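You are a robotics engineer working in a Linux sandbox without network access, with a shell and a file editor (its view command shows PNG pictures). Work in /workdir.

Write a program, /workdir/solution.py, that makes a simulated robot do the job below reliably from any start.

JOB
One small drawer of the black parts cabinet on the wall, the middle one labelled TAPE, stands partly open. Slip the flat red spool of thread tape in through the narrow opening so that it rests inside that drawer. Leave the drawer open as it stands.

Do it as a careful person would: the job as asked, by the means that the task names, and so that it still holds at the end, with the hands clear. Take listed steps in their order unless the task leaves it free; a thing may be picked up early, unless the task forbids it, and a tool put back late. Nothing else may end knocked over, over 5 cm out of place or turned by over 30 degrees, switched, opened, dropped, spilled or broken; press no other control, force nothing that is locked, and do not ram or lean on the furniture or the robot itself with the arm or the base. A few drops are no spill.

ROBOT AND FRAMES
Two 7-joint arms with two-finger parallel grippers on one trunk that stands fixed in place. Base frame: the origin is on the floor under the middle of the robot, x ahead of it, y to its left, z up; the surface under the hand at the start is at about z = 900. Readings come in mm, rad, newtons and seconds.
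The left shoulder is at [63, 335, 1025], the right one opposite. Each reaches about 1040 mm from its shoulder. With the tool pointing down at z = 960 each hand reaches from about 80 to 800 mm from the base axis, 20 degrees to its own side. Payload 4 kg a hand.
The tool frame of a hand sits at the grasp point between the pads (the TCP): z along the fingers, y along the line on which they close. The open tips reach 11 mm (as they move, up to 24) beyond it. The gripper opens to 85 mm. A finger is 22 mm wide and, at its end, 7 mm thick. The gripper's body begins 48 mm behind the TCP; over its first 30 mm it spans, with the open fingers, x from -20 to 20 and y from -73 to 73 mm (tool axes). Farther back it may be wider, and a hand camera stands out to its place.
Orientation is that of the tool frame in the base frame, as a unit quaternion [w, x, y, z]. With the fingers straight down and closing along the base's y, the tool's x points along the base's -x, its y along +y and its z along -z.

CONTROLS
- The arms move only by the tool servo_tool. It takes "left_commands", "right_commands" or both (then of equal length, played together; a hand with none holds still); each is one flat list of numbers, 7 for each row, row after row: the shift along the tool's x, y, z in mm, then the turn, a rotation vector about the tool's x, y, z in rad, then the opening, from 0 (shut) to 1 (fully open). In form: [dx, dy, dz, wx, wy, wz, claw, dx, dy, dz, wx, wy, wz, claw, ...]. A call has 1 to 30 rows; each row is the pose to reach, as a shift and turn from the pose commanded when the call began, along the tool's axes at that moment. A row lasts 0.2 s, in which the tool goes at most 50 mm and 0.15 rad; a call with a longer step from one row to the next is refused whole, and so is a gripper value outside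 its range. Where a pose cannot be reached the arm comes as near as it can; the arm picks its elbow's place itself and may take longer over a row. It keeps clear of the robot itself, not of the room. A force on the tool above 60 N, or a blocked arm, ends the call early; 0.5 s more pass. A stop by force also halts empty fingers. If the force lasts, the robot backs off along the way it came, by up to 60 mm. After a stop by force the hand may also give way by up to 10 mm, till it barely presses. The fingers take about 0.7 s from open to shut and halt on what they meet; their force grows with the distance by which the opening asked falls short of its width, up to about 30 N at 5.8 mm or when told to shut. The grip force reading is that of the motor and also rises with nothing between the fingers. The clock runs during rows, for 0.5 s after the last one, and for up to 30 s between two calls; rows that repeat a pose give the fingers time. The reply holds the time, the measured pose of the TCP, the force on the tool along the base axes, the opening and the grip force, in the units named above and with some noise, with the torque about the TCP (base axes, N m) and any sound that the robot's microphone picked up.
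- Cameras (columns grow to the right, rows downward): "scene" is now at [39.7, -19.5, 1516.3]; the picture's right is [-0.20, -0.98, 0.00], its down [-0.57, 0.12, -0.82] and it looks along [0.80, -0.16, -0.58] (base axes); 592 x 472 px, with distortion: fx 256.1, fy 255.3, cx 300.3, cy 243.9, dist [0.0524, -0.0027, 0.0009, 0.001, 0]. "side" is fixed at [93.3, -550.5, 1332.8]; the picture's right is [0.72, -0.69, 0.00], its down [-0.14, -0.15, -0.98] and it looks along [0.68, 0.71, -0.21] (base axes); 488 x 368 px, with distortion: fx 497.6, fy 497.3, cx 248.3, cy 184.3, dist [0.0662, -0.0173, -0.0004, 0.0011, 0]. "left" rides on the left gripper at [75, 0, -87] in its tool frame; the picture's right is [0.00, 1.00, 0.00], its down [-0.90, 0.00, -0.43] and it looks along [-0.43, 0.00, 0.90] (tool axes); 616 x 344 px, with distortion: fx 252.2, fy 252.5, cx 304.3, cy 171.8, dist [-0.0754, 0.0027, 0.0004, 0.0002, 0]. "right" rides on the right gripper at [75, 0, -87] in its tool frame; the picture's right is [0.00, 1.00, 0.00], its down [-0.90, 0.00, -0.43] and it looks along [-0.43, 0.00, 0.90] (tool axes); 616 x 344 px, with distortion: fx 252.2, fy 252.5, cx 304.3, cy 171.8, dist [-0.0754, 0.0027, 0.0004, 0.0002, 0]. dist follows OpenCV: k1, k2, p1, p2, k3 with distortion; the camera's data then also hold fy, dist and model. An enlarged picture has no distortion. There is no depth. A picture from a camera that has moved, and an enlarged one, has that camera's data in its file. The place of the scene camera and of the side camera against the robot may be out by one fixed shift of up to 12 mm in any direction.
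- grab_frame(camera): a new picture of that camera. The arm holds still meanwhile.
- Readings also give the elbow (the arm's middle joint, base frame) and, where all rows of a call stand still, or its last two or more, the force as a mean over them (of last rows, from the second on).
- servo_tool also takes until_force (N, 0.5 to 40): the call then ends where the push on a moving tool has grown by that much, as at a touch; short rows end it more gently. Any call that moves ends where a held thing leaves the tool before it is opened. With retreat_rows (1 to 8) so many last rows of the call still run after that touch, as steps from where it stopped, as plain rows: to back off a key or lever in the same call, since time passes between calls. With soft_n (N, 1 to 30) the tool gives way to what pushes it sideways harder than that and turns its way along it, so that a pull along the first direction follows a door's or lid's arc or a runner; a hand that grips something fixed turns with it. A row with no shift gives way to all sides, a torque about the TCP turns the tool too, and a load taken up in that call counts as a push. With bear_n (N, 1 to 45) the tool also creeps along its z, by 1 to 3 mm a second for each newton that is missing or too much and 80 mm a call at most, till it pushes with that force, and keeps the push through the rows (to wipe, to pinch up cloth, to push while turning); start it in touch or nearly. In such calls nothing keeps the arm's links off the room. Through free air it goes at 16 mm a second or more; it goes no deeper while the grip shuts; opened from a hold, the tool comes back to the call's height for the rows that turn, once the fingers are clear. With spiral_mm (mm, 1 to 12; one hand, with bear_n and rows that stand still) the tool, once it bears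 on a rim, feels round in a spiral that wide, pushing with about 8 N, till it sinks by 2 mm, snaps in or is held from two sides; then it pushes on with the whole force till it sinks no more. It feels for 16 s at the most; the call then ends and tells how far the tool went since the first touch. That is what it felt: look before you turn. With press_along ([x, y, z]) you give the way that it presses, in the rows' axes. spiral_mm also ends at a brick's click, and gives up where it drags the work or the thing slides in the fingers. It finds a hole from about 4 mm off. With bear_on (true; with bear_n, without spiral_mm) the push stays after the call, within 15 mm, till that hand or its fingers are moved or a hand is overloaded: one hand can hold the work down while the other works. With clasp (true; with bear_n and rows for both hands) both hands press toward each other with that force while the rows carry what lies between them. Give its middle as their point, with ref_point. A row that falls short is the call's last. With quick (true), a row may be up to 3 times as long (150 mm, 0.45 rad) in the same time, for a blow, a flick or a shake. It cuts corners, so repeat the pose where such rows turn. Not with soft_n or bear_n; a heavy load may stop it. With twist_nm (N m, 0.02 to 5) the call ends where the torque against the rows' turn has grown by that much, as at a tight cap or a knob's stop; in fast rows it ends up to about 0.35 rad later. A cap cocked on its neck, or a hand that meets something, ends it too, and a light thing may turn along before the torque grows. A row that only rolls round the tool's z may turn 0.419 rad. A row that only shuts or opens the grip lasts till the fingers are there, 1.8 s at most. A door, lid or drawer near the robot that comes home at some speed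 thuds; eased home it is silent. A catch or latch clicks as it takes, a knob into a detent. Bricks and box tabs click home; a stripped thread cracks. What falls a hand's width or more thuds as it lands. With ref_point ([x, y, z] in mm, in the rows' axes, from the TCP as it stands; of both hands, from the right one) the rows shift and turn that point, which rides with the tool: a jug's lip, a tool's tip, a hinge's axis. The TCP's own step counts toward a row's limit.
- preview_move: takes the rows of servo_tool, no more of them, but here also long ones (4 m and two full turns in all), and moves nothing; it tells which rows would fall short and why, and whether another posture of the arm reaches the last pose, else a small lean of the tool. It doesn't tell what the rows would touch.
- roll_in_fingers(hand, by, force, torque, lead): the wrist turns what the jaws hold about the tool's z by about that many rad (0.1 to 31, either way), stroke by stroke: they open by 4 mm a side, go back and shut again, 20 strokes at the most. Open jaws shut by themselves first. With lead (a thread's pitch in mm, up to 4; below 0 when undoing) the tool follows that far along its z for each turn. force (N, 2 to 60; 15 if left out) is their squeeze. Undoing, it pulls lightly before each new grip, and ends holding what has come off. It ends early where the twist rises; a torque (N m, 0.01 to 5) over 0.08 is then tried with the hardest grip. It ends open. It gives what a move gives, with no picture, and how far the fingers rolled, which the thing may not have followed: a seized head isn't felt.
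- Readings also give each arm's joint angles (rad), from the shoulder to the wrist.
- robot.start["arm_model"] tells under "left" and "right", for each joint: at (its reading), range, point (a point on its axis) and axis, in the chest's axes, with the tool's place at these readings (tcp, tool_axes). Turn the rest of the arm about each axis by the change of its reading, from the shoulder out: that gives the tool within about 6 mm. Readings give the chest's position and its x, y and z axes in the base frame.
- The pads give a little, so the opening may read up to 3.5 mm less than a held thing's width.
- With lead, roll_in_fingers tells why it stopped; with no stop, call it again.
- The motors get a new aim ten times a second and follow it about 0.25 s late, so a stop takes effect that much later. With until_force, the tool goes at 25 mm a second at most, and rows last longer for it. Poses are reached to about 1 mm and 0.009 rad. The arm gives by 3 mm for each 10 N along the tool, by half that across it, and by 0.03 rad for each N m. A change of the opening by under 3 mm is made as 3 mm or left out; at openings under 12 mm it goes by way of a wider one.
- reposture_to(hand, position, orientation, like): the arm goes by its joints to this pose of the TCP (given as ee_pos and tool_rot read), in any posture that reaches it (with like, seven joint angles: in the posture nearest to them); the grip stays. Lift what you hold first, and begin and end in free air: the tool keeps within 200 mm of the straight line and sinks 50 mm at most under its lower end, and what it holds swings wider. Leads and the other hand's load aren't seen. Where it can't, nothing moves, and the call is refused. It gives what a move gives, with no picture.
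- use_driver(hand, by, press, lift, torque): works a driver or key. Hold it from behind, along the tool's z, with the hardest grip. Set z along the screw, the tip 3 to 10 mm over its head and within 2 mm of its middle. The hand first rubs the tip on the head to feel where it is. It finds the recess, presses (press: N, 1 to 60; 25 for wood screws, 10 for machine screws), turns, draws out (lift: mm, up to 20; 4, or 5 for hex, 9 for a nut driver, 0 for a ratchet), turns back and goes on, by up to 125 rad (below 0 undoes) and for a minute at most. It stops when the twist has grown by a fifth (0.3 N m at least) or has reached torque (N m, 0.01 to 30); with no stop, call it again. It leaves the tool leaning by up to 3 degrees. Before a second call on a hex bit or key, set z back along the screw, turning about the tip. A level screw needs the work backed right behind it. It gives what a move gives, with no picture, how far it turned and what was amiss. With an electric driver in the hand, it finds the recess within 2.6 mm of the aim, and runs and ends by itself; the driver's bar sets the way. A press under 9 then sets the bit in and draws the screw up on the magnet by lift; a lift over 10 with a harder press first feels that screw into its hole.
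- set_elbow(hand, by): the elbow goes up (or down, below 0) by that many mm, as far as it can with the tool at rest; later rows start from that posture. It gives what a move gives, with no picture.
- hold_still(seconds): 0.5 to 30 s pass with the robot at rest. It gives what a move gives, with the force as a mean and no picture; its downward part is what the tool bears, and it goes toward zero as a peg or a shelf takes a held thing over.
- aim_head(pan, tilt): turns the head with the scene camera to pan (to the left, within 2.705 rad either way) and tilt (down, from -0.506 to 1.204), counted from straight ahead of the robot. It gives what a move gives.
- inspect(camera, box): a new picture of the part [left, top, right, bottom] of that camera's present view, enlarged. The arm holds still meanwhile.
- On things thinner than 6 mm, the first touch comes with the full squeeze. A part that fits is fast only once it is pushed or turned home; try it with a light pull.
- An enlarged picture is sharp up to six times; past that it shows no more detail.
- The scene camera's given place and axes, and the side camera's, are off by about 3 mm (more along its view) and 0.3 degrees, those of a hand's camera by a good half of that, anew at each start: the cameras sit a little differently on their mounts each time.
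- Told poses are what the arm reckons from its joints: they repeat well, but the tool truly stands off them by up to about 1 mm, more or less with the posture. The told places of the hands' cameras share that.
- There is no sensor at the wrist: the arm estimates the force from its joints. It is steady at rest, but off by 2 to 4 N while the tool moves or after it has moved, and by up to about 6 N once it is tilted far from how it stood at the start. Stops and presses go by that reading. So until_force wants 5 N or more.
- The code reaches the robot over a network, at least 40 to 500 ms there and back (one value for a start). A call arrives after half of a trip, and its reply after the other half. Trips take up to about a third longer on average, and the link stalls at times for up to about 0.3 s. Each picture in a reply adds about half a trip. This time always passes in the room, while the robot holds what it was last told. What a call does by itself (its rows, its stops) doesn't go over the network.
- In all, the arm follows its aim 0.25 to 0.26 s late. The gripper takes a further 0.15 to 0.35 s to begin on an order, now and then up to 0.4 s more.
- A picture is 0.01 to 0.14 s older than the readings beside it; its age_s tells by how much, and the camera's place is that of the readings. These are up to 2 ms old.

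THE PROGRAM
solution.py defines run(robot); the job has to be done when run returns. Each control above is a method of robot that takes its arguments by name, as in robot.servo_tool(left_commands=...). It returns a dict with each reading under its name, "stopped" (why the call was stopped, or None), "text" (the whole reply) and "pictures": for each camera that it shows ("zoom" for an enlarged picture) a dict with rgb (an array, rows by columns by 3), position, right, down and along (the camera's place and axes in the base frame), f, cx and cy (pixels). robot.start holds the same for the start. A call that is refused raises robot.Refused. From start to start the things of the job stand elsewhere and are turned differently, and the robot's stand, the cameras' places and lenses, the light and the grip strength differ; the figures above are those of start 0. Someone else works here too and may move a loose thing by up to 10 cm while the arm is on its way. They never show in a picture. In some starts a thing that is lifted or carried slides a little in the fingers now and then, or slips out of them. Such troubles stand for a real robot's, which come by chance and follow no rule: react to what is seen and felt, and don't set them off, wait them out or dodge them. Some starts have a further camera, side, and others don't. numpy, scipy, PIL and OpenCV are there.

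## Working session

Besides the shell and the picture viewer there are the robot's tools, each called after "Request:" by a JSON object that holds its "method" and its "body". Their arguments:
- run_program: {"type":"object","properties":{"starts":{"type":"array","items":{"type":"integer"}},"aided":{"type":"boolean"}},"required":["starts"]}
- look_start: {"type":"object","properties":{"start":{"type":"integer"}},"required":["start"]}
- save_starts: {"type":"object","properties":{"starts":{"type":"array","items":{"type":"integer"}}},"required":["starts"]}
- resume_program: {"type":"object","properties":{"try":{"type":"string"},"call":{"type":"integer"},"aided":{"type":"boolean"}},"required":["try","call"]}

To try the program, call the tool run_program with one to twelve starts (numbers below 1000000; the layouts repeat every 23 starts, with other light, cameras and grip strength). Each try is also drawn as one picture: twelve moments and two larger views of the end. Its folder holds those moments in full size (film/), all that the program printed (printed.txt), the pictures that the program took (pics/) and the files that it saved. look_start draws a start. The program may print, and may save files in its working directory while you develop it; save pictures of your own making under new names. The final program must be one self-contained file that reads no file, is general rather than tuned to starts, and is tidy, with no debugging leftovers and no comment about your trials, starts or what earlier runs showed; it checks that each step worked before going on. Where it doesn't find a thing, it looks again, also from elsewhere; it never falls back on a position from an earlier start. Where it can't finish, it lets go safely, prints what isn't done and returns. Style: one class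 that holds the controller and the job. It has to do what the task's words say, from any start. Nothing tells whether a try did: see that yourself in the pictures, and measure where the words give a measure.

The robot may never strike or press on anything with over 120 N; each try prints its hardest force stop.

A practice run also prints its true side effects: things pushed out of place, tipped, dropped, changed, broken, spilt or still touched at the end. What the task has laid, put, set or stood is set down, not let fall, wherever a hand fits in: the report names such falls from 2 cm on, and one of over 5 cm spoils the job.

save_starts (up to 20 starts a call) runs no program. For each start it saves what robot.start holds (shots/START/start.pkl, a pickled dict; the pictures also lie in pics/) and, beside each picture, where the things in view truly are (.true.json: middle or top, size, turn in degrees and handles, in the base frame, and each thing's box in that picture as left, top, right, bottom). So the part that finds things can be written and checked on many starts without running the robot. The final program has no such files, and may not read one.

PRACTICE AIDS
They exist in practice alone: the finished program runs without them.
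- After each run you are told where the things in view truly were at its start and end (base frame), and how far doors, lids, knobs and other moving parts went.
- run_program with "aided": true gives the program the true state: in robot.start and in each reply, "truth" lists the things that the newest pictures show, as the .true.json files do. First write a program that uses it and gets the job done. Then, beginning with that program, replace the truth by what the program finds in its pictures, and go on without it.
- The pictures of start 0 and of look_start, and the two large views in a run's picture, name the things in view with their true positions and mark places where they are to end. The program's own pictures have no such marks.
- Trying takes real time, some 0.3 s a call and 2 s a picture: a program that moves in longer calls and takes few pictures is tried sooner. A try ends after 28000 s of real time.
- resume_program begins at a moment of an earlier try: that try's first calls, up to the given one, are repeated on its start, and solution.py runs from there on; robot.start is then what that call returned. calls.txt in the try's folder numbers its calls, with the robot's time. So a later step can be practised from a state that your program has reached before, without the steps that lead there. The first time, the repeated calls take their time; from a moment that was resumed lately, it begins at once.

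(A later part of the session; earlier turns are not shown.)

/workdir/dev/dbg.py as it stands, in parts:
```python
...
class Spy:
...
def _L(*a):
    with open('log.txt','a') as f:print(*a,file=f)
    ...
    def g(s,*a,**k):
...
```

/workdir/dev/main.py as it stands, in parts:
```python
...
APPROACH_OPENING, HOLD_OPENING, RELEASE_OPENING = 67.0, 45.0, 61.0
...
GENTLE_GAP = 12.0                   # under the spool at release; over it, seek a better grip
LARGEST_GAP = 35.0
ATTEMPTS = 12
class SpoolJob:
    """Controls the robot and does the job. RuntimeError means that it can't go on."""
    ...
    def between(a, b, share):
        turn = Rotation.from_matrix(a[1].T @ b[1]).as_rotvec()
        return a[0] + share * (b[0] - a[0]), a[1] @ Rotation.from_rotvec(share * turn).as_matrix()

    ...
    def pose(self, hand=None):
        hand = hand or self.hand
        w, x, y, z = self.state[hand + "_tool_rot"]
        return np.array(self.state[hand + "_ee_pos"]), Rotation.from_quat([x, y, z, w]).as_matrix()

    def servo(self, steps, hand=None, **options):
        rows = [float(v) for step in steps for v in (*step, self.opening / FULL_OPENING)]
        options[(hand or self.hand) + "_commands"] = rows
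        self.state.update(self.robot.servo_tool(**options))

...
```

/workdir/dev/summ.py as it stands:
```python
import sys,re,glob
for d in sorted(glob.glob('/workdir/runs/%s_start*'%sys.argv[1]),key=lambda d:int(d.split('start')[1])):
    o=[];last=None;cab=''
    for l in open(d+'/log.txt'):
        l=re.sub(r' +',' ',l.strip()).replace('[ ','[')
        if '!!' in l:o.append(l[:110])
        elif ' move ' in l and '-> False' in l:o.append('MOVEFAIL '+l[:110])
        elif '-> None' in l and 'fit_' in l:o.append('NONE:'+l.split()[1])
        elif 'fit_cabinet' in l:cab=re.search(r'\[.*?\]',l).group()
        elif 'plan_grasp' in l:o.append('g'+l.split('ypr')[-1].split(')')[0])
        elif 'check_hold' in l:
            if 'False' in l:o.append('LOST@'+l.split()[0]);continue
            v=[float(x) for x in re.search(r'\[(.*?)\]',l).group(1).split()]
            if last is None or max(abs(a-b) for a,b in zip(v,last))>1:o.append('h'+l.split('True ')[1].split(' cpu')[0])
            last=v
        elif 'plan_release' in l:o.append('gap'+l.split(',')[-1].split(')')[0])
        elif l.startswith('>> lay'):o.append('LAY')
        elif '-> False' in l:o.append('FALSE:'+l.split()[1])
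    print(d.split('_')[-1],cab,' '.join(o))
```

Request:
{"method": "run_program", "body": {"starts": [52,69,70,71,72,73,74,75,76,77,78,79]}}

```text
start 52: the program ran to its end; ended at 68 s after 44 calls; force stops 0; side effects: thread tape spool was let fall 3 cm into its place; picture: runs/011_start52/film.png
truly, at the start (base frame, mm): thread tape spool middle [653.0, -2.0, 907.0], turned -137.0 degrees; tape drawer tray top [953.0, -46.0, 1095.0], turned -90.0 degrees; scrubbing brush middle [610.0, -147.0, 942.0], turned -87.0 degrees
truly, at the end (base frame, mm): thread tape spool middle [973.0, -40.0, 1102.0], turned -142.0 degrees; tape drawer tray top [953.0, -46.0, 1095.0], turned -90.0 degrees; scrubbing brush middle [610.0, -147.0, 942.0], turned -87.0 degrees; toothbrush middle [685.0, -180.0, 908.0], turned -86.0 degrees
truly, parts that move: tape drawer slides from 0 (shut) to 115 (open) mm: 95 at the start, 95 to 95 on the way, 95 at the end; o-rings drawer slides from 0 (shut) to 115 (open) mm: 0 at the start, 0 to 0 on the way, 0 at the end; washers drawer slides from 0 (shut) to 115 (open) mm: 0 at the start, 0 to 0 on the way, 0 at the end; aerators drawer slides from 0 (shut) to 115 (open) mm: 0 at the start, 0 to 0 on the way, 0 at the end; screws drawer slides from 0 (shut) to 115 (open) mm: 0 at the start, 0 to 0 on the way, 0 at the end; nuts drawer slides from 0 (shut) to 115 (open) mm: 0 at the start, 0 to 0 on the way, 0 at the end; elbows drawer slides from 0 (shut) to 115 (open) mm: 0 at the start, 0 to 0 on the way, 0 at the end; seats drawer slides from 0 (shut) to 115 (open) mm: 0 at the start, 0 to 0 on the way, 0 at the end
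Done: the spool rests in the TAPE drawer, which stands open as it did.

start 69: the program ran to its end; ended at 69 s after 47 calls; force stops 0; side effects: none; picture: runs/011_start69/film.png
truly, at the start (base frame, mm): thread tape spool middle [659.0, 68.0, 907.0], turned -64.0 degrees; tape drawer tray top [903.0, 4.0, 1095.0], turned -90.0 degrees; scrubbing brush middle [560.0, -97.0, 942.0], turned -87.0 degrees; toothbrush middle [635.0, -130.0, 908.0], turned -86.0 degrees
truly, at the end (base frame, mm): thread tape spool middle [911.0, 5.0, 1102.0], turned -96.0 degrees; tape drawer tray top [903.0, 4.0, 1095.0], turned -90.0 degrees; scrubbing brush middle [560.0, -97.0, 942.0], turned -87.0 degrees; rag middle [642.0, 304.0, 912.0], its own corners [[659.0, 339.0, 903.0], [788.0, 271.0, 903.0], [553.0, 174.0, 907.0], [543.0, 427.0, 908.0]], 63% lying open; toothbrush middle [635.0, -130.0, 908.0], turned -86.0 degrees
truly, parts that move: tape drawer slides from 0 (shut) to 115 (open) mm: 95 at the start, 95 to 95 on the way, 95 at the end; o-rings drawer slides from 0 (shut) to 115 (open) mm: 0 at the start, 0 to 0 on the way, 0 at the end; washers drawer slides from 0 (shut) to 115 (open) mm: 0 at the start, 0 to 0 on the way, 0 at the end; aerators drawer slides from 0 (shut) to 115 (open) mm: 0 at the start, 0 to 0 on the way, 0 at the end; screws drawer slides from 0 (shut) to 115 (open) mm: -0 at the start, -0 to -0 on the way, -0 at the end; top left unit drawer slides from 0 (shut) to 495 (open) mm: 0 at the start, 0 to 0 on the way, 0 at the end; elbows drawer slides from 0 (shut) to 115 (open) mm: 0 at the start, 0 to 0 on the way, 0 at the end; seats drawer slides from 0 (shut) to 115 (open) mm: 0 at the start, 0 to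 0 on the way, 0 at the end
Done: the spool rests in the TAPE drawer, which stands open as it did.

start 70: the program ran to its end; ended at 67 s after 44 calls; force stops 0; side effects: none; picture: runs/011_start70/film.png
truly, at the start (base frame, mm): thread tape spool middle [601.0, 100.0, 907.0], turned -39.0 degrees; tape drawer tray top [853.0, 4.0, 1095.0], turned -90.0 degrees; scrubbing brush middle [510.0, -97.0, 942.0], turned -87.0 degrees; toothbrush middle [585.0, -130.0, 908.0], turned -86.0 degrees; rag middle [591.0, 304.0, 912.0], its own corners [[609.0, 339.0, 903.0], [738.0, 271.0, 903.0], [502.0, 174.0, 907.0], [493.0, 427.0, 908.0]], 63% lying open
truly, at the end (base frame, mm): thread tape spool middle [863.0, 9.0, 1102.0], turned -76.0 degrees; tape drawer tray top [853.0, 4.0, 1095.0], turned -90.0 degrees; scrubbing brush middle [510.0, -97.0, 942.0], turned -87.0 degrees; rag middle [591.0, 304.0, 912.0], its own corners [[609.0, 339.0, 903.0], [738.0, 271.0, 903.0], [502.0, 174.0, 907.0], [493.0, 427.0, 908.0]], 63% lying open; toothbrush middle [585.0, -130.0, 908.0], turned -86.0 degrees; sink stopper middle [675.0, -165.0, 913.0], turned -90.0 degrees
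truly, parts that move: tape drawer slides from 0 (shut) to 115 (open) mm: 95 at the start, 95 to 95 on the way, 95 at the end; o-rings drawer slides from 0 (shut) to 115 (open) mm: 0 at the start, 0 to 0 on the way, 0 at the end; washers drawer slides from 0 (shut) to 115 (open) mm: 0 at the start, 0 to 0 on the way, 0 at the end; aerators drawer slides from 0 (shut) to 115 (open) mm: 0 at the start, 0 to 0 on the way, 0 at the end; screws drawer slides from 0 (shut) to 115 (open) mm: -0 at the start, -0 to -0 on the way, -0 at the end; elbows drawer slides from 0 (shut) to 115 (open) mm: 0 at the start, 0 to 0 on the way, 0 at the end; soap dispenser pump slides from 0 (shut) to 13 (open) mm: -0 at the start, -0 to -0 on the way, -0 at the end; seats drawer slides from 0 (shut) to 115 (open) mm: 0 at the start, 0 to 0 on the way, 0 at the end
Done: the spool rests in the TAPE drawer, which stands open as it did.

start 71: the program ran to its end; ended at 69 s after 47 calls; force stops 0; side effects: none; picture: runs/011_start71/film.png
truly, at the start (base frame, mm): thread tape spool middle [786.0, -3.0, 907.0], turned 175.0 degrees; tape drawer tray top [903.0, -46.0, 1095.0], turned -90.0 degrees; scrubbing brush middle [560.0, -147.0, 942.0], turned -87.0 degrees
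truly, at the end (base frame, mm): thread tape spool middle [910.0, -52.0, 1102.0], turned -163.0 degrees; tape drawer tray top [903.0, -46.0, 1095.0], turned -90.0 degrees; scrubbing brush middle [560.0, -147.0, 942.0], turned -87.0 degrees; toothbrush middle [635.0, -180.0, 908.0], turned -86.0 degrees; rag middle [642.0, 254.0, 912.0], its own corners [[659.0, 289.0, 903.0], [788.0, 221.0, 903.0], [553.0, 124.0, 907.0], [543.0, 377.0, 908.0]], 63% lying open; sink stopper middle [725.0, -215.0, 913.0], turned -90.0 degrees
truly, parts that move: tape drawer slides from 0 (shut) to 115 (open) mm: 95 at the start, 95 to 95 on the way, 95 at the end; o-rings drawer slides from 0 (shut) to 115 (open) mm: 0 at the start, 0 to 0 on the way, 0 at the end; washers drawer slides from 0 (shut) to 115 (open) mm: 0 at the start, 0 to 0 on the way, 0 at the end; aerators drawer slides from 0 (shut) to 115 (open) mm: 0 at the start, 0 to 0 on the way, 0 at the end; screws drawer slides from 0 (shut) to 115 (open) mm: -0 at the start, -0 to -0 on the way, -0 at the end; elbows drawer slides from 0 (shut) to 115 (open) mm: 0 at the start, 0 to 0 on the way, 0 at the end; seats drawer slides from 0 (shut) to 115 (open) mm: 0 at the start, 0 to 0 on the way, 0 at the end; nuts drawer slides from 0 (shut) to 115 (open) mm: 0 at the start, 0 to 0 on the way, 0 at the end
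Done: the spool rests in the TAPE drawer, which stands open as it did.

start 72: the program ran to its end; ended at 70 s after 45 calls; force stops 0; side effects: none; picture: runs/011_start72/film.png
truly, at the start (base frame, mm): thread tape spool middle [498.0, 27.0, 907.0], turned -102.0 degrees; tape drawer tray top [853.0, -46.0, 1095.0], turned -90.0 degrees; scrubbing brush middle [510.0, -147.0, 942.0], turned -87.0 degrees; toothbrush middle [585.0, -180.0, 908.0], turned -86.0 degrees; rag middle [592.0, 254.0, 912.0], its own corners [[609.0, 289.0, 903.0], [738.0, 221.0, 903.0], [503.0, 124.0, 907.0], [493.0, 377.0, 908.0]], 63% lying open
truly, at the end (base frame, mm): thread tape spool middle [856.0, -46.0, 1102.0], turned -141.0 degrees; tape drawer tray top [853.0, -46.0, 1095.0], turned -90.0 degrees; scrubbing brush middle [510.0, -147.0, 942.0], turned -87.0 degrees; toothbrush middle [585.0, -180.0, 908.0], turned -86.0 degrees; rag middle [592.0, 254.0, 912.0], its own corners [[609.0, 289.0, 903.0], [738.0, 221.0, 903.0], [503.0, 124.0, 907.0], [493.0, 377.0, 908.0]], 63% lying open; sink stopper middle [675.0, -215.0, 913.0], turned -90.0 degrees; sponge middle [665.0, -110.0, 916.0]
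truly, parts that move: tape drawer slides from 0 (shut) to 115 (open) mm: 95 at the start, 95 to 95 on the way, 95 at the end; o-rings drawer slides from 0 (shut) to 115 (open) mm: 0 at the start, 0 to 0 on the way, 0 at the end; washers drawer slides from 0 (shut) to 115 (open) mm: 0 at the start, 0 to 0 on the way, 0 at the end; aerators drawer slides from 0 (shut) to 115 (open) mm: 0 at the start, 0 to 0 on the way, 0 at the end; nuts drawer slides from 0 (shut) to 115 (open) mm: 0 at the start, 0 to 0 on the way, 0 at the end; elbows drawer slides from 0 (shut) to 115 (open) mm: 0 at the start, 0 to 0 on the way, 0 at the end; screws drawer slides from 0 (shut) to 115 (open) mm: 0 at the start, 0 to 0 on the way, 0 at the end; caps drawer slides from 0 (shut) to 115 (open) mm: 0 at the start, 0 to 0 on the way, 0 at the end
Done: the spool rests in the TAPE drawer, which stands open as it did.

start 73: the program ran to its end; ended at 92 s after 45 calls; force stops 0; side effects: none; picture: runs/011_start73/film.png
truly, at the start (base frame, mm): thread tape spool middle [543.0, 94.0, 907.0], turned 157.0 degrees; tape drawer tray top [903.0, 4.0, 1095.0], turned -90.0 degrees; scrubbing brush middle [560.0, -97.0, 942.0], turned -87.0 degrees; toothbrush middle [635.0, -130.0, 908.0], turned -86.0 degrees
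truly, at the end (base frame, mm): thread tape spool middle [923.0, 10.0, 1102.0], turned 133.0 degrees; tape drawer tray top [903.0, 4.0, 1095.0], turned -90.0 degrees; scrubbing brush middle [560.0, -97.0, 942.0], turned -87.0 degrees; rag middle [642.0, 304.0, 912.0], its own corners [[659.0, 339.0, 903.0], [788.0, 271.0, 903.0], [553.0, 174.0, 907.0], [543.0, 427.0, 908.0]], 63% lying open; toothbrush middle [635.0, -130.0, 908.0], turned -86.0 degrees
truly, parts that move: tape drawer slides from 0 (shut) to 115 (open) mm: 95 at the start, 95 to 95 on the way, 95 at the end; o-rings drawer slides from 0 (shut) to 115 (open) mm: 0 at the start, 0 to 0 on the way, 0 at the end; washers drawer slides from 0 (shut) to 115 (open) mm: 0 at the start, 0 to 0 on the way, 0 at the end; aerators drawer slides from 0 (shut) to 115 (open) mm: 0 at the start, 0 to 0 on the way, 0 at the end; screws drawer slides from 0 (shut) to 115 (open) mm: -0 at the start, -0 to -0 on the way, -0 at the end; top left unit drawer slides from 0 (shut) to 495 (open) mm: 0 at the start, 0 to 0 on the way, 0 at the end; second left unit drawer slides from 0 (shut) to 495 (open) mm: 0 at the start, 0 to 0 on the way, 0 at the end; soap dispenser pump slides from 0 (shut) to 13 (open) mm: -0 at the start, -0 to -0 on the way, -0 at the end
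Done: the spool rests in the TAPE drawer, which stands open as it did.

start 74: the program ran to its end; ended at 69 s after 46 calls; force stops 0; side effects: none; picture: runs/011_start74/film.png
truly, at the start (base frame, mm): thread tape spool middle [774.0, 1.0, 907.0], turned 103.0 degrees; tape drawer tray top [903.0, -46.0, 1095.0], turned -90.0 degrees; scrubbing brush middle [560.0, -147.0, 942.0], turned -87.0 degrees
truly, at the end (base frame, mm): thread tape spool middle [915.0, -50.0, 1102.0], turned 107.0 degrees; tape drawer tray top [903.0, -46.0, 1095.0], turned -90.0 degrees; scrubbing brush middle [560.0, -147.0, 942.0], turned -87.0 degrees; toothbrush middle [635.0, -180.0, 908.0], turned -86.0 degrees; rag middle [642.0, 254.0, 912.0], its own corners [[659.0, 289.0, 903.0], [788.0, 221.0, 903.0], [553.0, 124.0, 907.0], [543.0, 377.0, 908.0]], 63% lying open; sink stopper middle [725.0, -215.0, 913.0], turned -90.0 degrees
truly, parts that move: tape drawer slides from 0 (shut) to 115 (open) mm: 95 at the start, 95 to 95 on the way, 95 at the end; o-rings drawer slides from 0 (shut) to 115 (open) mm: 0 at the start, 0 to 0 on the way, 0 at the end; washers drawer slides from 0 (shut) to 115 (open) mm: 0 at the start, 0 to 0 on the way, 0 at the end; aerators drawer slides from 0 (shut) to 115 (open) mm: 0 at the start, 0 to 0 on the way, 0 at the end; screws drawer slides from 0 (shut) to 115 (open) mm: -0 at the start, -0 to -0 on the way, -0 at the end; elbows drawer slides from 0 (shut) to 115 (open) mm: 0 at the start, 0 to 0 on the way, 0 at the end; seats drawer slides from 0 (shut) to 115 (open) mm: 0 at the start, 0 to 0 on the way, 0 at the end; nuts drawer slides from 0 (shut) to 115 (open) mm: 0 at the start, 0 to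 0 on the way, 0 at the end
Done: the spool rests in the TAPE drawer, which stands open as it did.

start 75: the program ran to its end; ended at 68 s after 44 calls; force stops 0; side effects: none; picture: runs/011_start75/film.png
truly, at the start (base frame, mm): thread tape spool middle [653.0, -2.0, 907.0], turned -137.0 degrees; tape drawer tray top [953.0, -46.0, 1095.0], turned -90.0 degrees; scrubbing brush middle [610.0, -147.0, 942.0], turned -87.0 degrees
truly, at the end (base frame, mm): thread tape spool middle [975.0, -45.0, 1102.0], turned 177.0 degrees; tape drawer tray top [953.0, -46.0, 1095.0], turned -90.0 degrees; scrubbing brush middle [610.0, -147.0, 942.0], turned -87.0 degrees; toothbrush middle [685.0, -180.0, 908.0], turned -86.0 degrees
truly, parts that move: tape drawer slides from 0 (shut) to 115 (open) mm: 95 at the start, 95 to 95 on the way, 95 at the end; o-rings drawer slides from 0 (shut) to 115 (open) mm: 0 at the start, 0 to 0 on the way, 0 at the end; aerators drawer slides from 0 (shut) to 115 (open) mm: 0 at the start, 0 to 0 on the way, 0 at the end; washers drawer slides from 0 (shut) to 115 (open) mm: 0 at the start, 0 to 0 on the way, 0 at the end; screws drawer slides from 0 (shut) to 115 (open) mm: -0 at the start, -0 to -0 on the way, -0 at the end; top left unit drawer slides from 0 (shut) to 495 (open) mm: 0 at the start, 0 to 0 on the way, 0 at the end; second left unit drawer slides from 0 (shut) to 495 (open) mm: 0 at the start, 0 to 0 on the way, 0 at the end; elbows drawer slides from 0 (shut) to 115 (open) mm: 0 at the start, 0 to 0 on the way, 0 at the end
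Done: the spool rests in the TAPE drawer, which stands open as it did.

start 76: the program ran to its end; ended at 79 s after 56 calls; force stops 0; side effects: none; picture: runs/011_start76/film.png
truly, at the start (base frame, mm): thread tape spool middle [680.0, 0.0, 907.0], turned -23.0 degrees; tape drawer tray top [903.0, -46.0, 1095.0], turned -90.0 degrees; scrubbing brush middle [560.0, -147.0, 942.0], turned -87.0 degrees
truly, at the end (base frame, mm): thread tape spool middle [917.0, -44.0, 1102.0], turned -78.0 degrees; tape drawer tray top [903.0, -46.0, 1095.0], turned -90.0 degrees; scrubbing brush middle [560.0, -147.0, 942.0], turned -87.0 degrees; toothbrush middle [635.0, -180.0, 908.0], turned -86.0 degrees; rag middle [642.0, 254.0, 912.0], its own corners [[659.0, 289.0, 903.0], [788.0, 221.0, 903.0], [553.0, 124.0, 907.0], [543.0, 377.0, 908.0]], 63% lying open; sink stopper middle [725.0, -215.0, 913.0], turned -90.0 degrees
truly, parts that move: tape drawer slides from 0 (shut) to 115 (open) mm: 95 at the start, 95 to 95 on the way, 95 at the end; o-rings drawer slides from 0 (shut) to 115 (open) mm: 0 at the start, 0 to 0 on the way, 0 at the end; washers drawer slides from 0 (shut) to 115 (open) mm: 0 at the start, 0 to 0 on the way, 0 at the end; aerators drawer slides from 0 (shut) to 115 (open) mm: 0 at the start, 0 to 0 on the way, 0 at the end; screws drawer slides from 0 (shut) to 115 (open) mm: -0 at the start, -0 to -0 on the way, -0 at the end; elbows drawer slides from 0 (shut) to 115 (open) mm: 0 at the start, 0 to 0 on the way, 0 at the end; top left unit drawer slides from 0 (shut) to 495 (open) mm: 0 at the start, 0 to 0 on the way, 0 at the end; seats drawer slides from 0 (shut) to 115 (open) mm: 0 at the start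, 0 to 0 on the way, 0 at the end
Done: the spool rests in the TAPE drawer, which stands open as it did.

start 77: the program ran to its end; ended at 76 s after 44 calls; force stops 0; side effects: none; picture: runs/011_start77/film.png
truly, at the start (base frame, mm): thread tape spool middle [730.0, -6.0, 907.0], turned -64.0 degrees; tape drawer tray top [903.0, -46.0, 1095.0], turned -90.0 degrees; scrubbing brush middle [560.0, -147.0, 942.0], turned -87.0 degrees
truly, at the end (base frame, mm): thread tape spool middle [922.0, -45.0, 1102.0], turned -97.0 degrees; tape drawer tray top [903.0, -46.0, 1095.0], turned -90.0 degrees; scrubbing brush middle [560.0, -147.0, 942.0], turned -87.0 degrees; toothbrush middle [635.0, -180.0, 908.0], turned -86.0 degrees; rag middle [642.0, 254.0, 912.0], its own corners [[659.0, 289.0, 903.0], [788.0, 221.0, 903.0], [553.0, 124.0, 907.0], [543.0, 377.0, 908.0]], 63% lying open; sink stopper middle [725.0, -215.0, 913.0], turned -90.0 degrees
truly, parts that move: tape drawer slides from 0 (shut) to 115 (open) mm: 95 at the start, 95 to 95 on the way, 95 at the end; o-rings drawer slides from 0 (shut) to 115 (open) mm: 0 at the start, 0 to 0 on the way, 0 at the end; washers drawer slides from 0 (shut) to 115 (open) mm: 0 at the start, 0 to 0 on the way, 0 at the end; aerators drawer slides from 0 (shut) to 115 (open) mm: 0 at the start, 0 to 0 on the way, 0 at the end; screws drawer slides from 0 (shut) to 115 (open) mm: -0 at the start, -0 to -0 on the way, -0 at the end; elbows drawer slides from 0 (shut) to 115 (open) mm: 0 at the start, 0 to 0 on the way, 0 at the end; seats drawer slides from 0 (shut) to 115 (open) mm: 0 at the start, 0 to 0 on the way, 0 at the end; top left unit drawer slides from 0 (shut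) to 495 (open) mm: 0 at the start, 0 to 0 on the way, 0 at the end
Done: the spool rests in the TAPE drawer, which stands open as it did.

start 78: the program ran to its end; ended at 64 s after 45 calls; force stops 0; side effects: none; picture: runs/011_start78/film.png
truly, at the start (base frame, mm): thread tape spool middle [548.0, 1.0, 907.0], turned 9.0 degrees; tape drawer tray top [853.0, -46.0, 1095.0], turned -90.0 degrees; scrubbing brush middle [510.0, -147.0, 942.0], turned -87.0 degrees; toothbrush middle [585.0, -180.0, 908.0], turned -86.0 degrees; rag middle [592.0, 254.0, 912.0], its own corners [[609.0, 289.0, 903.0], [738.0, 221.0, 903.0], [503.0, 124.0, 907.0], [493.0, 377.0, 908.0]], 63% lying open
truly, at the end (base frame, mm): thread tape spool middle [856.0, -47.0, 1102.0], turned -45.0 degrees; tape drawer tray top [853.0, -46.0, 1095.0], turned -90.0 degrees; scrubbing brush middle [510.0, -147.0, 942.0], turned -87.0 degrees; toothbrush middle [585.0, -180.0, 908.0], turned -86.0 degrees; rag middle [592.0, 254.0, 912.0], its own corners [[609.0, 289.0, 903.0], [738.0, 221.0, 903.0], [503.0, 124.0, 907.0], [493.0, 377.0, 908.0]], 63% lying open; sink stopper middle [675.0, -215.0, 913.0], turned -90.0 degrees; sponge middle [665.0, -110.0, 916.0]
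truly, parts that move: tape drawer slides from 0 (shut) to 115 (open) mm: 95 at the start, 95 to 95 on the way, 95 at the end; o-rings drawer slides from 0 (shut) to 115 (open) mm: 0 at the start, 0 to 0 on the way, 0 at the end; washers drawer slides from 0 (shut) to 115 (open) mm: 0 at the start, 0 to 0 on the way, 0 at the end; aerators drawer slides from 0 (shut) to 115 (open) mm: 0 at the start, 0 to 0 on the way, 0 at the end; screws drawer slides from 0 (shut) to 115 (open) mm: -0 at the start, -0 to -0 on the way, -0 at the end; top left unit drawer slides from 0 (shut) to 495 (open) mm: 0 at the start, 0 to 0 on the way, 0 at the end; elbows drawer slides from 0 (shut) to 115 (open) mm: 0 at the start, 0 to 0 on the way, 0 at the end; soap dispenser pump slides from 0 (shut) to 13 (open) mm: -0 at the start, -0 to -0 on the way, -0 at the end
Done: the spool rests in the TAPE drawer, which stands open as it did.

start 79: the program ran to its end; ended at 100 s after 68 calls; force stops 0; side effects: none; picture: runs/011_start79/film.png
truly, at the start (base frame, mm): thread tape spool middle [840.0, 72.0, 907.0], turned -144.0 degrees; tape drawer tray top [953.0, -46.0, 1095.0], turned -90.0 degrees; scrubbing brush middle [610.0, -147.0, 942.0], turned -87.0 degrees
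truly, at the end (base frame, mm): thread tape spool middle [980.0, -45.0, 1102.0], turned 138.0 degrees; tape drawer tray top [953.0, -46.0, 1095.0], turned -90.0 degrees; scrubbing brush middle [610.0, -147.0, 942.0], turned -87.0 degrees; toothbrush middle [685.0, -180.0, 908.0], turned -86.0 degrees
truly, parts that move: tape drawer slides from 0 (shut) to 115 (open) mm: 95 at the start, 95 to 95 on the way, 95 at the end; o-rings drawer slides from 0 (shut) to 115 (open) mm: 0 at the start, 0 to 0 on the way, 0 at the end; washers drawer slides from 0 (shut) to 115 (open) mm: 0 at the start, 0 to 0 on the way, 0 at the end; aerators drawer slides from 0 (shut) to 115 (open) mm: 0 at the start, 0 to 0 on the way, 0 at the end; screws drawer slides from 0 (shut) to 115 (open) mm: -0 at the start, -0 to -0 on the way, -0 at the end; seats drawer slides from 0 (shut) to 115 (open) mm: 0 at the start, 0 to 0 on the way, 0 at the end; elbows drawer slides from 0 (shut) to 115 (open) mm: 0 at the start, 0 to 0 on the way, 0 at the end; soap dispenser pump slides from 0 (shut) to 13 (open) mm: -0 at the start, -0 to -0 on the way, -0 at the end
Done: the spool rests in the TAPE drawer, which stands open as it did.
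```

```bash
cd /workdir; ls runs | tail -1; python3 dev/summ.py $(ls runs | tail -1 | cut -c1-3)
```

```text
011_start79
start52 [983.5 -45. 1095.2] gap16.89 g[29. 85. -0.] h([-4.1 -0. 15.2],ax[10. 1. -100.]) gap12.60
start69 [933.5 3. 1094.9] gap9.51 g[34. 80. -0.] h([-1.9 -0. 16.7],ax[17. -0. -99.]) gap8.28 h([-10.1 0.1 24.7],ax[10. -1. -100.]) gap1.00
start70 [883.9 4.1 1094.6] gap2.27 g[39. 85. 0.] h([-0.1 0.7 16.6],ax[10. -1. -99.]) gap1.61
start71 [932.5 -44.9 1095.1] gap6.08 g[-15. 65. 0.] h([-0.4 0.1 19.3],ax[42. -0. -91.]) gap8.01
start72 [883.3 -45.9 1096. ] gap1.00 g[40. 85. 0.] h([-0.2 0.2 15.7],ax[9. -0. -100.]) gap1.13
start73 [932.5 5.8 1094.4] gap9.48 g[42. 85. -0.] h([-0.1 -0.1 16.1],ax[10. 1. -100.]) gap9.40
start74 [932.9 -43.6 1096.7] gap5.98 g[-5. 70. 0.] h([0.5 0. 18.1],ax[35. 1. -94.]) gap8.21
start75 [983.1 -47.1 1093.3] gap16.25 g[29. 85. -0.] h([-4.7 -0.1 15.9],ax[10. -0. -99.]) gap11.38 h([-5.9 -0. 15.7],ax[7. -0. -100.])
start76 [932.7 -45.6 1096. ] gap6.02 g[48. 85. 0.] h([-0.8 0.1 16. ],ax[9. -0. -100.]) gap4.99 h([-4.2 0.3 17.1],ax[8. 0. -100.]) gap1.00 h([-5.7 0.1 19.2],ax[5. 0. -100.]) FALSE:lower_in gap1.00
start77 [933. -44.5 1096. ] gap5.94 g[56. 75. -0.] h([-0.9 -0. 18. ],ax[27. 1. -96.]) gap5.86
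start78 [882.7 -46.1 1094.3] gap1.00 g[35. 85. -0.] h([-0.6 0.2 16.4],ax[10. -1. -100.]) gap1.00
start79 [983.4 -44.7 1094.2] gap16.93 g[28. 55. 0.] h([-4.5 0.5 18.3],ax[57. -2. -82.]) gap17.99 LAY g[30. 75. -0.] h([-3.8 0.2 16.2],ax[27. 0. -96.]) gap14.76
```

```bash
cd /workdir/dev; sed -i 's/^LARGEST_GAP = 35.0/LARGEST_GAP = 25.0/' main.py; cat > inj.py <<'E'


# ---- development harness: exercises the recovery code
_CASES={659:('carry',.6),601:('moved',70),786:('carry',.5),498:('carry',.35),543:('left',0),774:('above',0),653:('carry',.8),680:('carry',1.),730:('moved',20),548:('carry',.9),840:('carry',.3),535:('carry',.7)}
_place,_travel,_find,_lower,_fc=SpoolJob.place,SpoolJob.travel,SpoolJob.find_spool,SpoolJob.lower_in,SpoolJob.find_cabinet
def _drop(s):
    _L('   !! harness drop at',s.pose()[0]);s.case=None,0;s.opening=62;s.servo(np.zeros((3,6)));s.opening=HOLD_OPENING
def place(s,m):s.placing=True;return _place(s,m)
def travel(s,g):
    if s.case[0]=='carry' and getattr(s,'placing',0) and g[0][2]>1100:
        _travel(s,s.between(s.pose(),g,s.case[1]));_drop(s)
    return _travel(s,g)
def lower_in(s,p):
    if s.case[0]=='above':_drop(s)
    return _lower(s,p)
def find_spool(s):
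    (m,a),p=_find(s)
    if s.case[0]=='moved':
        d=np.array([-.8,-.6,0])*s.case[1]*(1 if m[1]>50 else -1);m=m+d;p=dict(p,position=p['position']+d);s.case=None,0
    return (m,a),p
def find_cabinet(s):
    _fc(s)
    if s.case[0]=='left':s.cabinet[0][1]=41
SpoolJob.place,SpoolJob.travel,SpoolJob.find_spool,SpoolJob.lower_in,SpoolJob.find_cabinet=place,travel,find_spool,lower_in,find_cabinet
def run(robot):
    j=SpoolJob(Spy(robot))
    x=[t for t in robot.start['truth'] if t['name']=='thread tape spool'][0]['centre'][0]
    j.case=_CASES[min(_CASES,key=lambda k:abs(k-x))];_L('   !! case',j.case)
    j.run()
E
cd ..; cat dev/main.py dev/dbg.py dev/inj.py > solution.py; python3 -c "import solution"
```

```text
(no output)
```

Request:
{"method": "run_program", "body": {"starts": [0,1,2,3,4,5,6,7,8,9], "aided": true}}

```text
start 0: the program ran to its end; ended at 185 s after 115 calls; force stops 0; side effects: none; picture: runs/012_start0/film.png
truly, at the start (base frame, mm): thread tape spool middle [659.0, 68.0, 907.0], turned -64.0 degrees; tape drawer tray top [903.0, 4.0, 1095.0], turned -90.0 degrees; scrubbing brush middle [560.0, -97.0, 942.0], turned -87.0 degrees
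truly, at the end (base frame, mm): thread tape spool middle [922.0, 9.0, 1102.0], turned -150.0 degrees; tape drawer tray top [903.0, 4.0, 1095.0], turned -90.0 degrees; scrubbing brush middle [560.0, -97.0, 942.0], turned -87.0 degrees; rag middle [642.0, 304.0, 912.0], its own corners [[659.0, 339.0, 903.0], [788.0, 271.0, 903.0], [553.0, 174.0, 907.0], [543.0, 427.0, 908.0]], 63% lying open; toothbrush middle [635.0, -130.0, 908.0], turned -86.0 degrees
truly, parts that move: tape drawer slides from 0 (shut) to 115 (open) mm: 95 at the start, 95 to 95 on the way, 95 at the end; o-rings drawer slides from 0 (shut) to 115 (open) mm: 0 at the start, 0 to 0 on the way, 0 at the end; washers drawer slides from 0 (shut) to 115 (open) mm: 0 at the start, 0 to 0 on the way, 0 at the end; aerators drawer slides from 0 (shut) to 115 (open) mm: 0 at the start, 0 to 0 on the way, 0 at the end; screws drawer slides from 0 (shut) to 115 (open) mm: 0 at the start, 0 to 0 on the way, 0 at the end; top left unit drawer slides from 0 (shut) to 495 (open) mm: 0 at the start, 0 to 0 on the way, 0 at the end; elbows drawer slides from 0 (shut) to 115 (open) mm: 0 at the start, 0 to 0 on the way, 0 at the end; seats drawer slides from 0 (shut) to 115 (open) mm: 0 at the start, 0 to 0 on the way, 0 at the end
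Done: the spool rests in the TAPE drawer, which stands open as it did.

start 1: the program ran to its end; ended at 81 s after 54 calls; force stops 0; side effects: none; picture: runs/012_start1/film.png
truly, at the start (base frame, mm): thread tape spool middle [601.0, 100.0, 907.0], turned -39.0 degrees; tape drawer tray top [853.0, 4.0, 1095.0], turned -90.0 degrees; scrubbing brush middle [510.0, -97.0, 942.0], turned -87.0 degrees; toothbrush middle [585.0, -130.0, 908.0], turned -86.0 degrees
truly, at the end (base frame, mm): thread tape spool middle [862.0, 7.0, 1102.0], turned -69.0 degrees; tape drawer tray top [853.0, 4.0, 1095.0], turned -90.0 degrees; scrubbing brush middle [510.0, -97.0, 942.0], turned -87.0 degrees; toothbrush middle [585.0, -130.0, 908.0], turned -86.0 degrees; rag middle [592.0, 304.0, 912.0], its own corners [[609.0, 339.0, 903.0], [738.0, 271.0, 903.0], [503.0, 174.0, 907.0], [493.0, 427.0, 908.0]], 63% lying open; sink stopper middle [675.0, -165.0, 913.0], turned -90.0 degrees
truly, parts that move: tape drawer slides from 0 (shut) to 115 (open) mm: 95 at the start, 95 to 95 on the way, 95 at the end; o-rings drawer slides from 0 (shut) to 115 (open) mm: 0 at the start, 0 to 0 on the way, 0 at the end; aerators drawer slides from 0 (shut) to 115 (open) mm: 0 at the start, 0 to 0 on the way, 0 at the end; washers drawer slides from 0 (shut) to 115 (open) mm: 0 at the start, 0 to 0 on the way, 0 at the end; screws drawer slides from 0 (shut) to 115 (open) mm: -0 at the start, -0 to -0 on the way, -0 at the end; soap dispenser pump slides from 0 (shut) to 13 (open) mm: -0 at the start, -0 to -0 on the way, -0 at the end; elbows drawer slides from 0 (shut) to 115 (open) mm: 0 at the start, 0 to 0 on the way, 0 at the end; seats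 drawer slides from 0 (shut) to 115 (open) mm: 0 at the start, 0 to 0 on the way, 0 at the end
Done: the spool rests in the TAPE drawer, which stands open as it did.

start 2: the program ran to its end; ended at 103 s after 75 calls; force stops 0; side effects: none; picture: runs/012_start2/film.png
truly, at the start (base frame, mm): thread tape spool middle [786.0, -3.0, 907.0], turned 175.0 degrees; scrubbing brush middle [560.0, -147.0, 942.0], turned -87.0 degrees
truly, at the end (base frame, mm): thread tape spool middle [915.0, -51.0, 1102.0], turned 170.0 degrees; tape drawer tray top [903.0, -46.0, 1095.0], turned -90.0 degrees; scrubbing brush middle [560.0, -147.0, 942.0], turned -87.0 degrees; toothbrush middle [635.0, -180.0, 908.0], turned -86.0 degrees; rag middle [642.0, 254.0, 912.0], its own corners [[659.0, 289.0, 903.0], [788.0, 221.0, 903.0], [553.0, 124.0, 907.0], [543.0, 377.0, 908.0]], 63% lying open
truly, parts that move: tape drawer slides from 0 (shut) to 115 (open) mm: 95 at the start, 95 to 95 on the way, 95 at the end; o-rings drawer slides from 0 (shut) to 115 (open) mm: 0 at the start, 0 to 0 on the way, 0 at the end; washers drawer slides from 0 (shut) to 115 (open) mm: 0 at the start, 0 to 0 on the way, 0 at the end; aerators drawer slides from 0 (shut) to 115 (open) mm: 0 at the start, 0 to 0 on the way, 0 at the end; screws drawer slides from 0 (shut) to 115 (open) mm: -0 at the start, -0 to -0 on the way, -0 at the end; elbows drawer slides from 0 (shut) to 115 (open) mm: 0 at the start, 0 to 0 on the way, 0 at the end; seats drawer slides from 0 (shut) to 115 (open) mm: 0 at the start, 0 to 0 on the way, 0 at the end; soap dispenser pump slides from 0 (shut) to 13 (open) mm: -0 at the start, -0 to -0 on the way, -0 at the end
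Done: the spool rests in the TAPE drawer, which stands open as it did.

start 3: the program ran to its end; ended at 90 s after 69 calls; force stops 0; side effects: none; picture: runs/012_start3/film.png
truly, at the start (base frame, mm): thread tape spool middle [498.0, 27.0, 907.0], turned -102.0 degrees; tape drawer tray top [853.0, -46.0, 1095.0], turned -90.0 degrees; scrubbing brush middle [510.0, -147.0, 942.0], turned -87.0 degrees; toothbrush middle [585.0, -180.0, 908.0], turned -86.0 degrees; rag middle [592.0, 254.0, 912.0], its own corners [[609.0, 289.0, 903.0], [738.0, 221.0, 903.0], [503.0, 124.0, 907.0], [493.0, 377.0, 908.0]], 63% lying open
truly, at the end (base frame, mm): thread tape spool middle [862.0, -47.0, 1102.0], turned -143.0 degrees; tape drawer tray top [853.0, -46.0, 1095.0], turned -90.0 degrees; scrubbing brush middle [510.0, -147.0, 942.0], turned -87.0 degrees; toothbrush middle [585.0, -180.0, 908.0], turned -86.0 degrees; rag middle [592.0, 254.0, 912.0], its own corners [[609.0, 289.0, 903.0], [738.0, 221.0, 903.0], [503.0, 124.0, 907.0], [493.0, 377.0, 908.0]], 63% lying open; sink stopper middle [675.0, -215.0, 913.0], turned -90.0 degrees; sponge middle [665.0, -110.0, 916.0]
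truly, parts that move: tape drawer slides from 0 (shut) to 115 (open) mm: 95 at the start, 95 to 95 on the way, 95 at the end; o-rings drawer slides from 0 (shut) to 115 (open) mm: 0 at the start, 0 to 0 on the way, 0 at the end; washers drawer slides from 0 (shut) to 115 (open) mm: 0 at the start, 0 to 0 on the way, 0 at the end; aerators drawer slides from 0 (shut) to 115 (open) mm: 0 at the start, 0 to 0 on the way, 0 at the end; screws drawer slides from 0 (shut) to 115 (open) mm: -0 at the start, -0 to -0 on the way, -0 at the end; top left unit drawer slides from 0 (shut) to 495 (open) mm: 0 at the start, 0 to 0 on the way, 0 at the end; second left unit drawer slides from 0 (shut) to 495 (open) mm: 0 at the start, 0 to 0 on the way, 0 at the end; elbows drawer slides from 0 (shut) to 115 (open) mm: 0 at the start, 0 to 0 on the way, 0 at the end
Done: the spool rests in the TAPE drawer, which stands open as it did.

start 4: the program ran to its end; ended at 68 s after 45 calls; force stops 0; side effects: none; picture: runs/012_start4/film.png
truly, at the start (base frame, mm): thread tape spool middle [543.0, 94.0, 907.0], turned 157.0 degrees; tape drawer tray top [903.0, 4.0, 1095.0], turned -90.0 degrees; scrubbing brush middle [560.0, -97.0, 942.0], turned -87.0 degrees; toothbrush middle [635.0, -130.0, 908.0], turned -86.0 degrees
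truly, at the end (base frame, mm): thread tape spool middle [920.0, 4.0, 1102.0], turned -130.0 degrees; tape drawer tray top [903.0, 4.0, 1095.0], turned -90.0 degrees; rag middle [642.0, 304.0, 912.0], its own corners [[659.0, 339.0, 903.0], [788.0, 271.0, 903.0], [553.0, 174.0, 907.0], [543.0, 427.0, 908.0]], 63% lying open; scrubbing brush middle [560.0, -97.0, 942.0], turned -87.0 degrees
truly, parts that move: tape drawer slides from 0 (shut) to 115 (open) mm: 95 at the start, 95 to 95 on the way, 95 at the end; o-rings drawer slides from 0 (shut) to 115 (open) mm: 0 at the start, 0 to 0 on the way, 0 at the end; washers drawer slides from 0 (shut) to 115 (open) mm: 0 at the start, 0 to 0 on the way, 0 at the end; screws drawer slides from 0 (shut) to 115 (open) mm: 0 at the start, 0 to 0 on the way, 0 at the end; aerators drawer slides from 0 (shut) to 115 (open) mm: 0 at the start, 0 to 0 on the way, 0 at the end; top left unit drawer slides from 0 (shut) to 495 (open) mm: 0 at the start, 0 to 0 on the way, 0 at the end; soap dispenser pump slides from 0 (shut) to 13 (open) mm: -0 at the start, -0 to -0 on the way, -0 at the end; elbows drawer slides from 0 (shut) to 115 (open) mm: 0 at the start, 0 to 0 on the way, 0 at the end
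Done: the spool rests in the TAPE drawer, which stands open as it did.

start 5: the program ran to its end; ended at 119 s after 70 calls; force stops 0; side effects: tape was dropped, not set down; thread tape spool was let fall 9 cm into its place; picture: runs/012_start5/film.png
truly, at the start (base frame, mm): thread tape spool middle [774.0, 1.0, 907.0], turned 103.0 degrees; tape drawer tray top [903.0, -46.0, 1095.0], turned -90.0 degrees; scrubbing brush middle [560.0, -147.0, 942.0], turned -87.0 degrees
truly, at the end (base frame, mm): thread tape spool middle [887.0, -68.0, 1102.0], turned 107.0 degrees; tape drawer tray top [903.0, -46.0, 1095.0], turned -90.0 degrees; scrubbing brush middle [560.0, -147.0, 942.0], turned -87.0 degrees; toothbrush middle [635.0, -180.0, 908.0], turned -86.0 degrees; rag middle [642.0, 254.0, 912.0], its own corners [[659.0, 289.0, 903.0], [788.0, 221.0, 903.0], [553.0, 124.0, 907.0], [543.0, 377.0, 908.0]], 63% lying open; sink stopper middle [725.0, -215.0, 913.0], turned -90.0 degrees
truly, parts that move: tape drawer slides from 0 (shut) to 115 (open) mm: 95 at the start, 95 to 95 on the way, 95 at the end; o-rings drawer slides from 0 (shut) to 115 (open) mm: 0 at the start, 0 to 0 on the way, 0 at the end; aerators drawer slides from 0 (shut) to 115 (open) mm: 0 at the start, 0 to 0 on the way, 0 at the end; washers drawer slides from 0 (shut) to 115 (open) mm: 0 at the start, 0 to 0 on the way, 0 at the end; screws drawer slides from 0 (shut) to 115 (open) mm: 0 at the start, 0 to 0 on the way, 0 at the end; elbows drawer slides from 0 (shut) to 115 (open) mm: 0 at the start, 0 to 0 on the way, 0 at the end; nuts drawer slides from 0 (shut) to 115 (open) mm: 0 at the start, 0 to 0 on the way, 0 at the end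; seats drawer slides from 0 (shut) to 115 (open) mm: 0 at the start, 0 to 0 on the way, 0 at the end
Not done: the spool is not known to rest in the TAPE drawer; the red spool was not found within reach.

start 6: the program ran to its end; ended at 195 s after 119 calls; force stops 0; side effects: thread tape spool was let fall 3 cm into its place; picture: runs/012_start6/film.png
truly, at the start (base frame, mm): thread tape spool middle [653.0, -2.0, 907.0], turned -137.0 degrees; tape drawer tray top [953.0, -46.0, 1095.0], turned -90.0 degrees; scrubbing brush middle [610.0, -147.0, 942.0], turned -87.0 degrees
truly, at the end (base frame, mm): thread tape spool middle [962.0, -52.0, 1102.0], turned -56.0 degrees; tape drawer tray top [953.0, -46.0, 1095.0], turned -90.0 degrees; scrubbing brush middle [610.0, -147.0, 942.0], turned -87.0 degrees; toothbrush middle [685.0, -180.0, 908.0], turned -86.0 degrees
truly, parts that move: tape drawer slides from 0 (shut) to 115 (open) mm: 95 at the start, 95 to 95 on the way, 95 at the end; o-rings drawer slides from 0 (shut) to 115 (open) mm: 0 at the start, 0 to 0 on the way, 0 at the end; washers drawer slides from 0 (shut) to 115 (open) mm: 0 at the start, 0 to 0 on the way, 0 at the end; aerators drawer slides from 0 (shut) to 115 (open) mm: 0 at the start, 0 to 0 on the way, 0 at the end; top left unit drawer slides from 0 (shut) to 495 (open) mm: 0 at the start, 0 to 0 on the way, 0 at the end; second left unit drawer slides from 0 (shut) to 495 (open) mm: 0 at the start, 0 to 0 on the way, 0 at the end; elbows drawer slides from 0 (shut) to 115 (open) mm: 0 at the start, 0 to 0 on the way, 0 at the end; seats drawer slides from 0 (shut) to 115 (open) mm: 0 at the start, 0 to 0 on the way, 0 at the end
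Done: the spool rests in the TAPE drawer, which stands open as it did.

start 7: the program ran to its end; ended at 67 s after 42 calls; force stops 0; side effects: tape was dropped, not set down; thread tape spool was let fall 25 cm into its place; picture: runs/012_start7/film.png
truly, at the start (base frame, mm): thread tape spool middle [680.0, 0.0, 907.0], turned -23.0 degrees; scrubbing brush middle [560.0, -147.0, 942.0], turned -87.0 degrees
truly, at the end (base frame, mm): thread tape spool middle [978.0, 9.0, 907.0], turned -71.0 degrees; scrubbing brush middle [560.0, -147.0, 942.0], turned -87.0 degrees; toothbrush middle [635.0, -180.0, 908.0], turned -86.0 degrees; rag middle [642.0, 254.0, 912.0], its own corners [[659.0, 289.0, 903.0], [788.0, 221.0, 903.0], [553.0, 124.0, 907.0], [543.0, 377.0, 908.0]], 63% lying open; sink stopper middle [725.0, -215.0, 913.0], turned -90.0 degrees
truly, parts that move: tape drawer slides from 0 (shut) to 115 (open) mm: 95 at the start, 95 to 95 on the way, 95 at the end; o-rings drawer slides from 0 (shut) to 115 (open) mm: 0 at the start, 0 to 0 on the way, 0 at the end; washers drawer slides from 0 (shut) to 115 (open) mm: 0 at the start, 0 to 0 on the way, 0 at the end; aerators drawer slides from 0 (shut) to 115 (open) mm: 0 at the start, 0 to 0 on the way, 0 at the end; screws drawer slides from 0 (shut) to 115 (open) mm: -0 at the start, -0 to -0 on the way, -0 at the end; nuts drawer slides from 0 (shut) to 115 (open) mm: 0 at the start, 0 to 0 on the way, 0 at the end; elbows drawer slides from 0 (shut) to 115 (open) mm: 0 at the start, 0 to 0 on the way, 0 at the end; seats drawer slides from 0 (shut) to 115 (open) mm: 0 at the start, 0 to 0 on the way, 0 at the end
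Not done: the spool is not known to rest in the TAPE drawer; the spool lies where the hand can't grip it.

start 8: the program ran to its end; ended at 80 s after 54 calls; force stops 0; side effects: none; picture: runs/012_start8/film.png
truly, at the start (base frame, mm): thread tape spool middle [730.0, -6.0, 907.0], turned -64.0 degrees; tape drawer tray top [903.0, -46.0, 1095.0], turned -90.0 degrees; scrubbing brush middle [560.0, -147.0, 942.0], turned -87.0 degrees
truly, at the end (base frame, mm): thread tape spool middle [908.0, -50.0, 1102.0], turned -108.0 degrees; tape drawer tray top [903.0, -46.0, 1095.0], turned -90.0 degrees; scrubbing brush middle [560.0, -147.0, 942.0], turned -87.0 degrees; toothbrush middle [635.0, -180.0, 908.0], turned -86.0 degrees; rag middle [642.0, 254.0, 912.0], its own corners [[659.0, 289.0, 903.0], [788.0, 221.0, 903.0], [553.0, 124.0, 907.0], [543.0, 377.0, 908.0]], 63% lying open; sink stopper middle [725.0, -215.0, 913.0], turned -90.0 degrees
truly, parts that move: tape drawer slides from 0 (shut) to 115 (open) mm: 95 at the start, 95 to 95 on the way, 95 at the end; o-rings drawer slides from 0 (shut) to 115 (open) mm: 0 at the start, 0 to 0 on the way, 0 at the end; washers drawer slides from 0 (shut) to 115 (open) mm: 0 at the start, 0 to 0 on the way, 0 at the end; aerators drawer slides from 0 (shut) to 115 (open) mm: 0 at the start, 0 to 0 on the way, 0 at the end; screws drawer slides from 0 (shut) to 115 (open) mm: 0 at the start, 0 to 0 on the way, 0 at the end; elbows drawer slides from 0 (shut) to 115 (open) mm: 0 at the start, 0 to 0 on the way, 0 at the end; seats drawer slides from 0 (shut) to 115 (open) mm: 0 at the start, 0 to 0 on the way, 0 at the end; soap dispenser pump slides from 0 (shut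) to 13 (open) mm: -0 at the start, -0 to -0 on the way, -0 at the end
Done: the spool rests in the TAPE drawer, which stands open as it did.

start 9: the program ran to its end; ended at 111 s after 74 calls; force stops 0; side effects: none; picture: runs/012_start9/film.png
truly, at the start (base frame, mm): thread tape spool middle [548.0, 1.0, 907.0], turned 9.0 degrees; tape drawer tray top [853.0, -46.0, 1095.0], turned -90.0 degrees; scrubbing brush middle [510.0, -147.0, 942.0], turned -87.0 degrees; toothbrush middle [585.0, -180.0, 908.0], turned -86.0 degrees; rag middle [592.0, 254.0, 912.0], its own corners [[609.0, 289.0, 903.0], [738.0, 221.0, 903.0], [503.0, 124.0, 907.0], [493.0, 377.0, 908.0]], 63% lying open
truly, at the end (base frame, mm): thread tape spool middle [843.0, -45.0, 1102.0], turned 155.0 degrees; tape drawer tray top [853.0, -46.0, 1095.0], turned -90.0 degrees; scrubbing brush middle [510.0, -147.0, 942.0], turned -87.0 degrees; toothbrush middle [585.0, -180.0, 908.0], turned -86.0 degrees; rag middle [592.0, 254.0, 912.0], its own corners [[609.0, 289.0, 903.0], [738.0, 221.0, 903.0], [503.0, 124.0, 907.0], [493.0, 377.0, 908.0]], 63% lying open; sink stopper middle [675.0, -215.0, 913.0], turned -90.0 degrees; sponge middle [663.0, -116.0, 916.0]
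truly, parts that move: tape drawer slides from 0 (shut) to 115 (open) mm: 95 at the start, 95 to 95 on the way, 95 at the end; o-rings drawer slides from 0 (shut) to 115 (open) mm: 0 at the start, 0 to 0 on the way, 0 at the end; washers drawer slides from 0 (shut) to 115 (open) mm: 0 at the start, 0 to 0 on the way, 0 at the end; aerators drawer slides from 0 (shut) to 115 (open) mm: 0 at the start, 0 to 0 on the way, 0 at the end; screws drawer slides from 0 (shut) to 115 (open) mm: 0 at the start, 0 to 0 on the way, 0 at the end; elbows drawer slides from 0 (shut) to 115 (open) mm: 0 at the start, 0 to 0 on the way, 0 at the end; soap dispenser pump slides from 0 (shut) to 13 (open) mm: -0 at the start, -0 to -0 on the way, -0 at the end; seats drawer slides from 0 (shut) to 115 (open) mm: 0 at the start, 0 to 0 on the way, 0 at the end
Done: the spool rests in the TAPE drawer, which stands open as it did.
```

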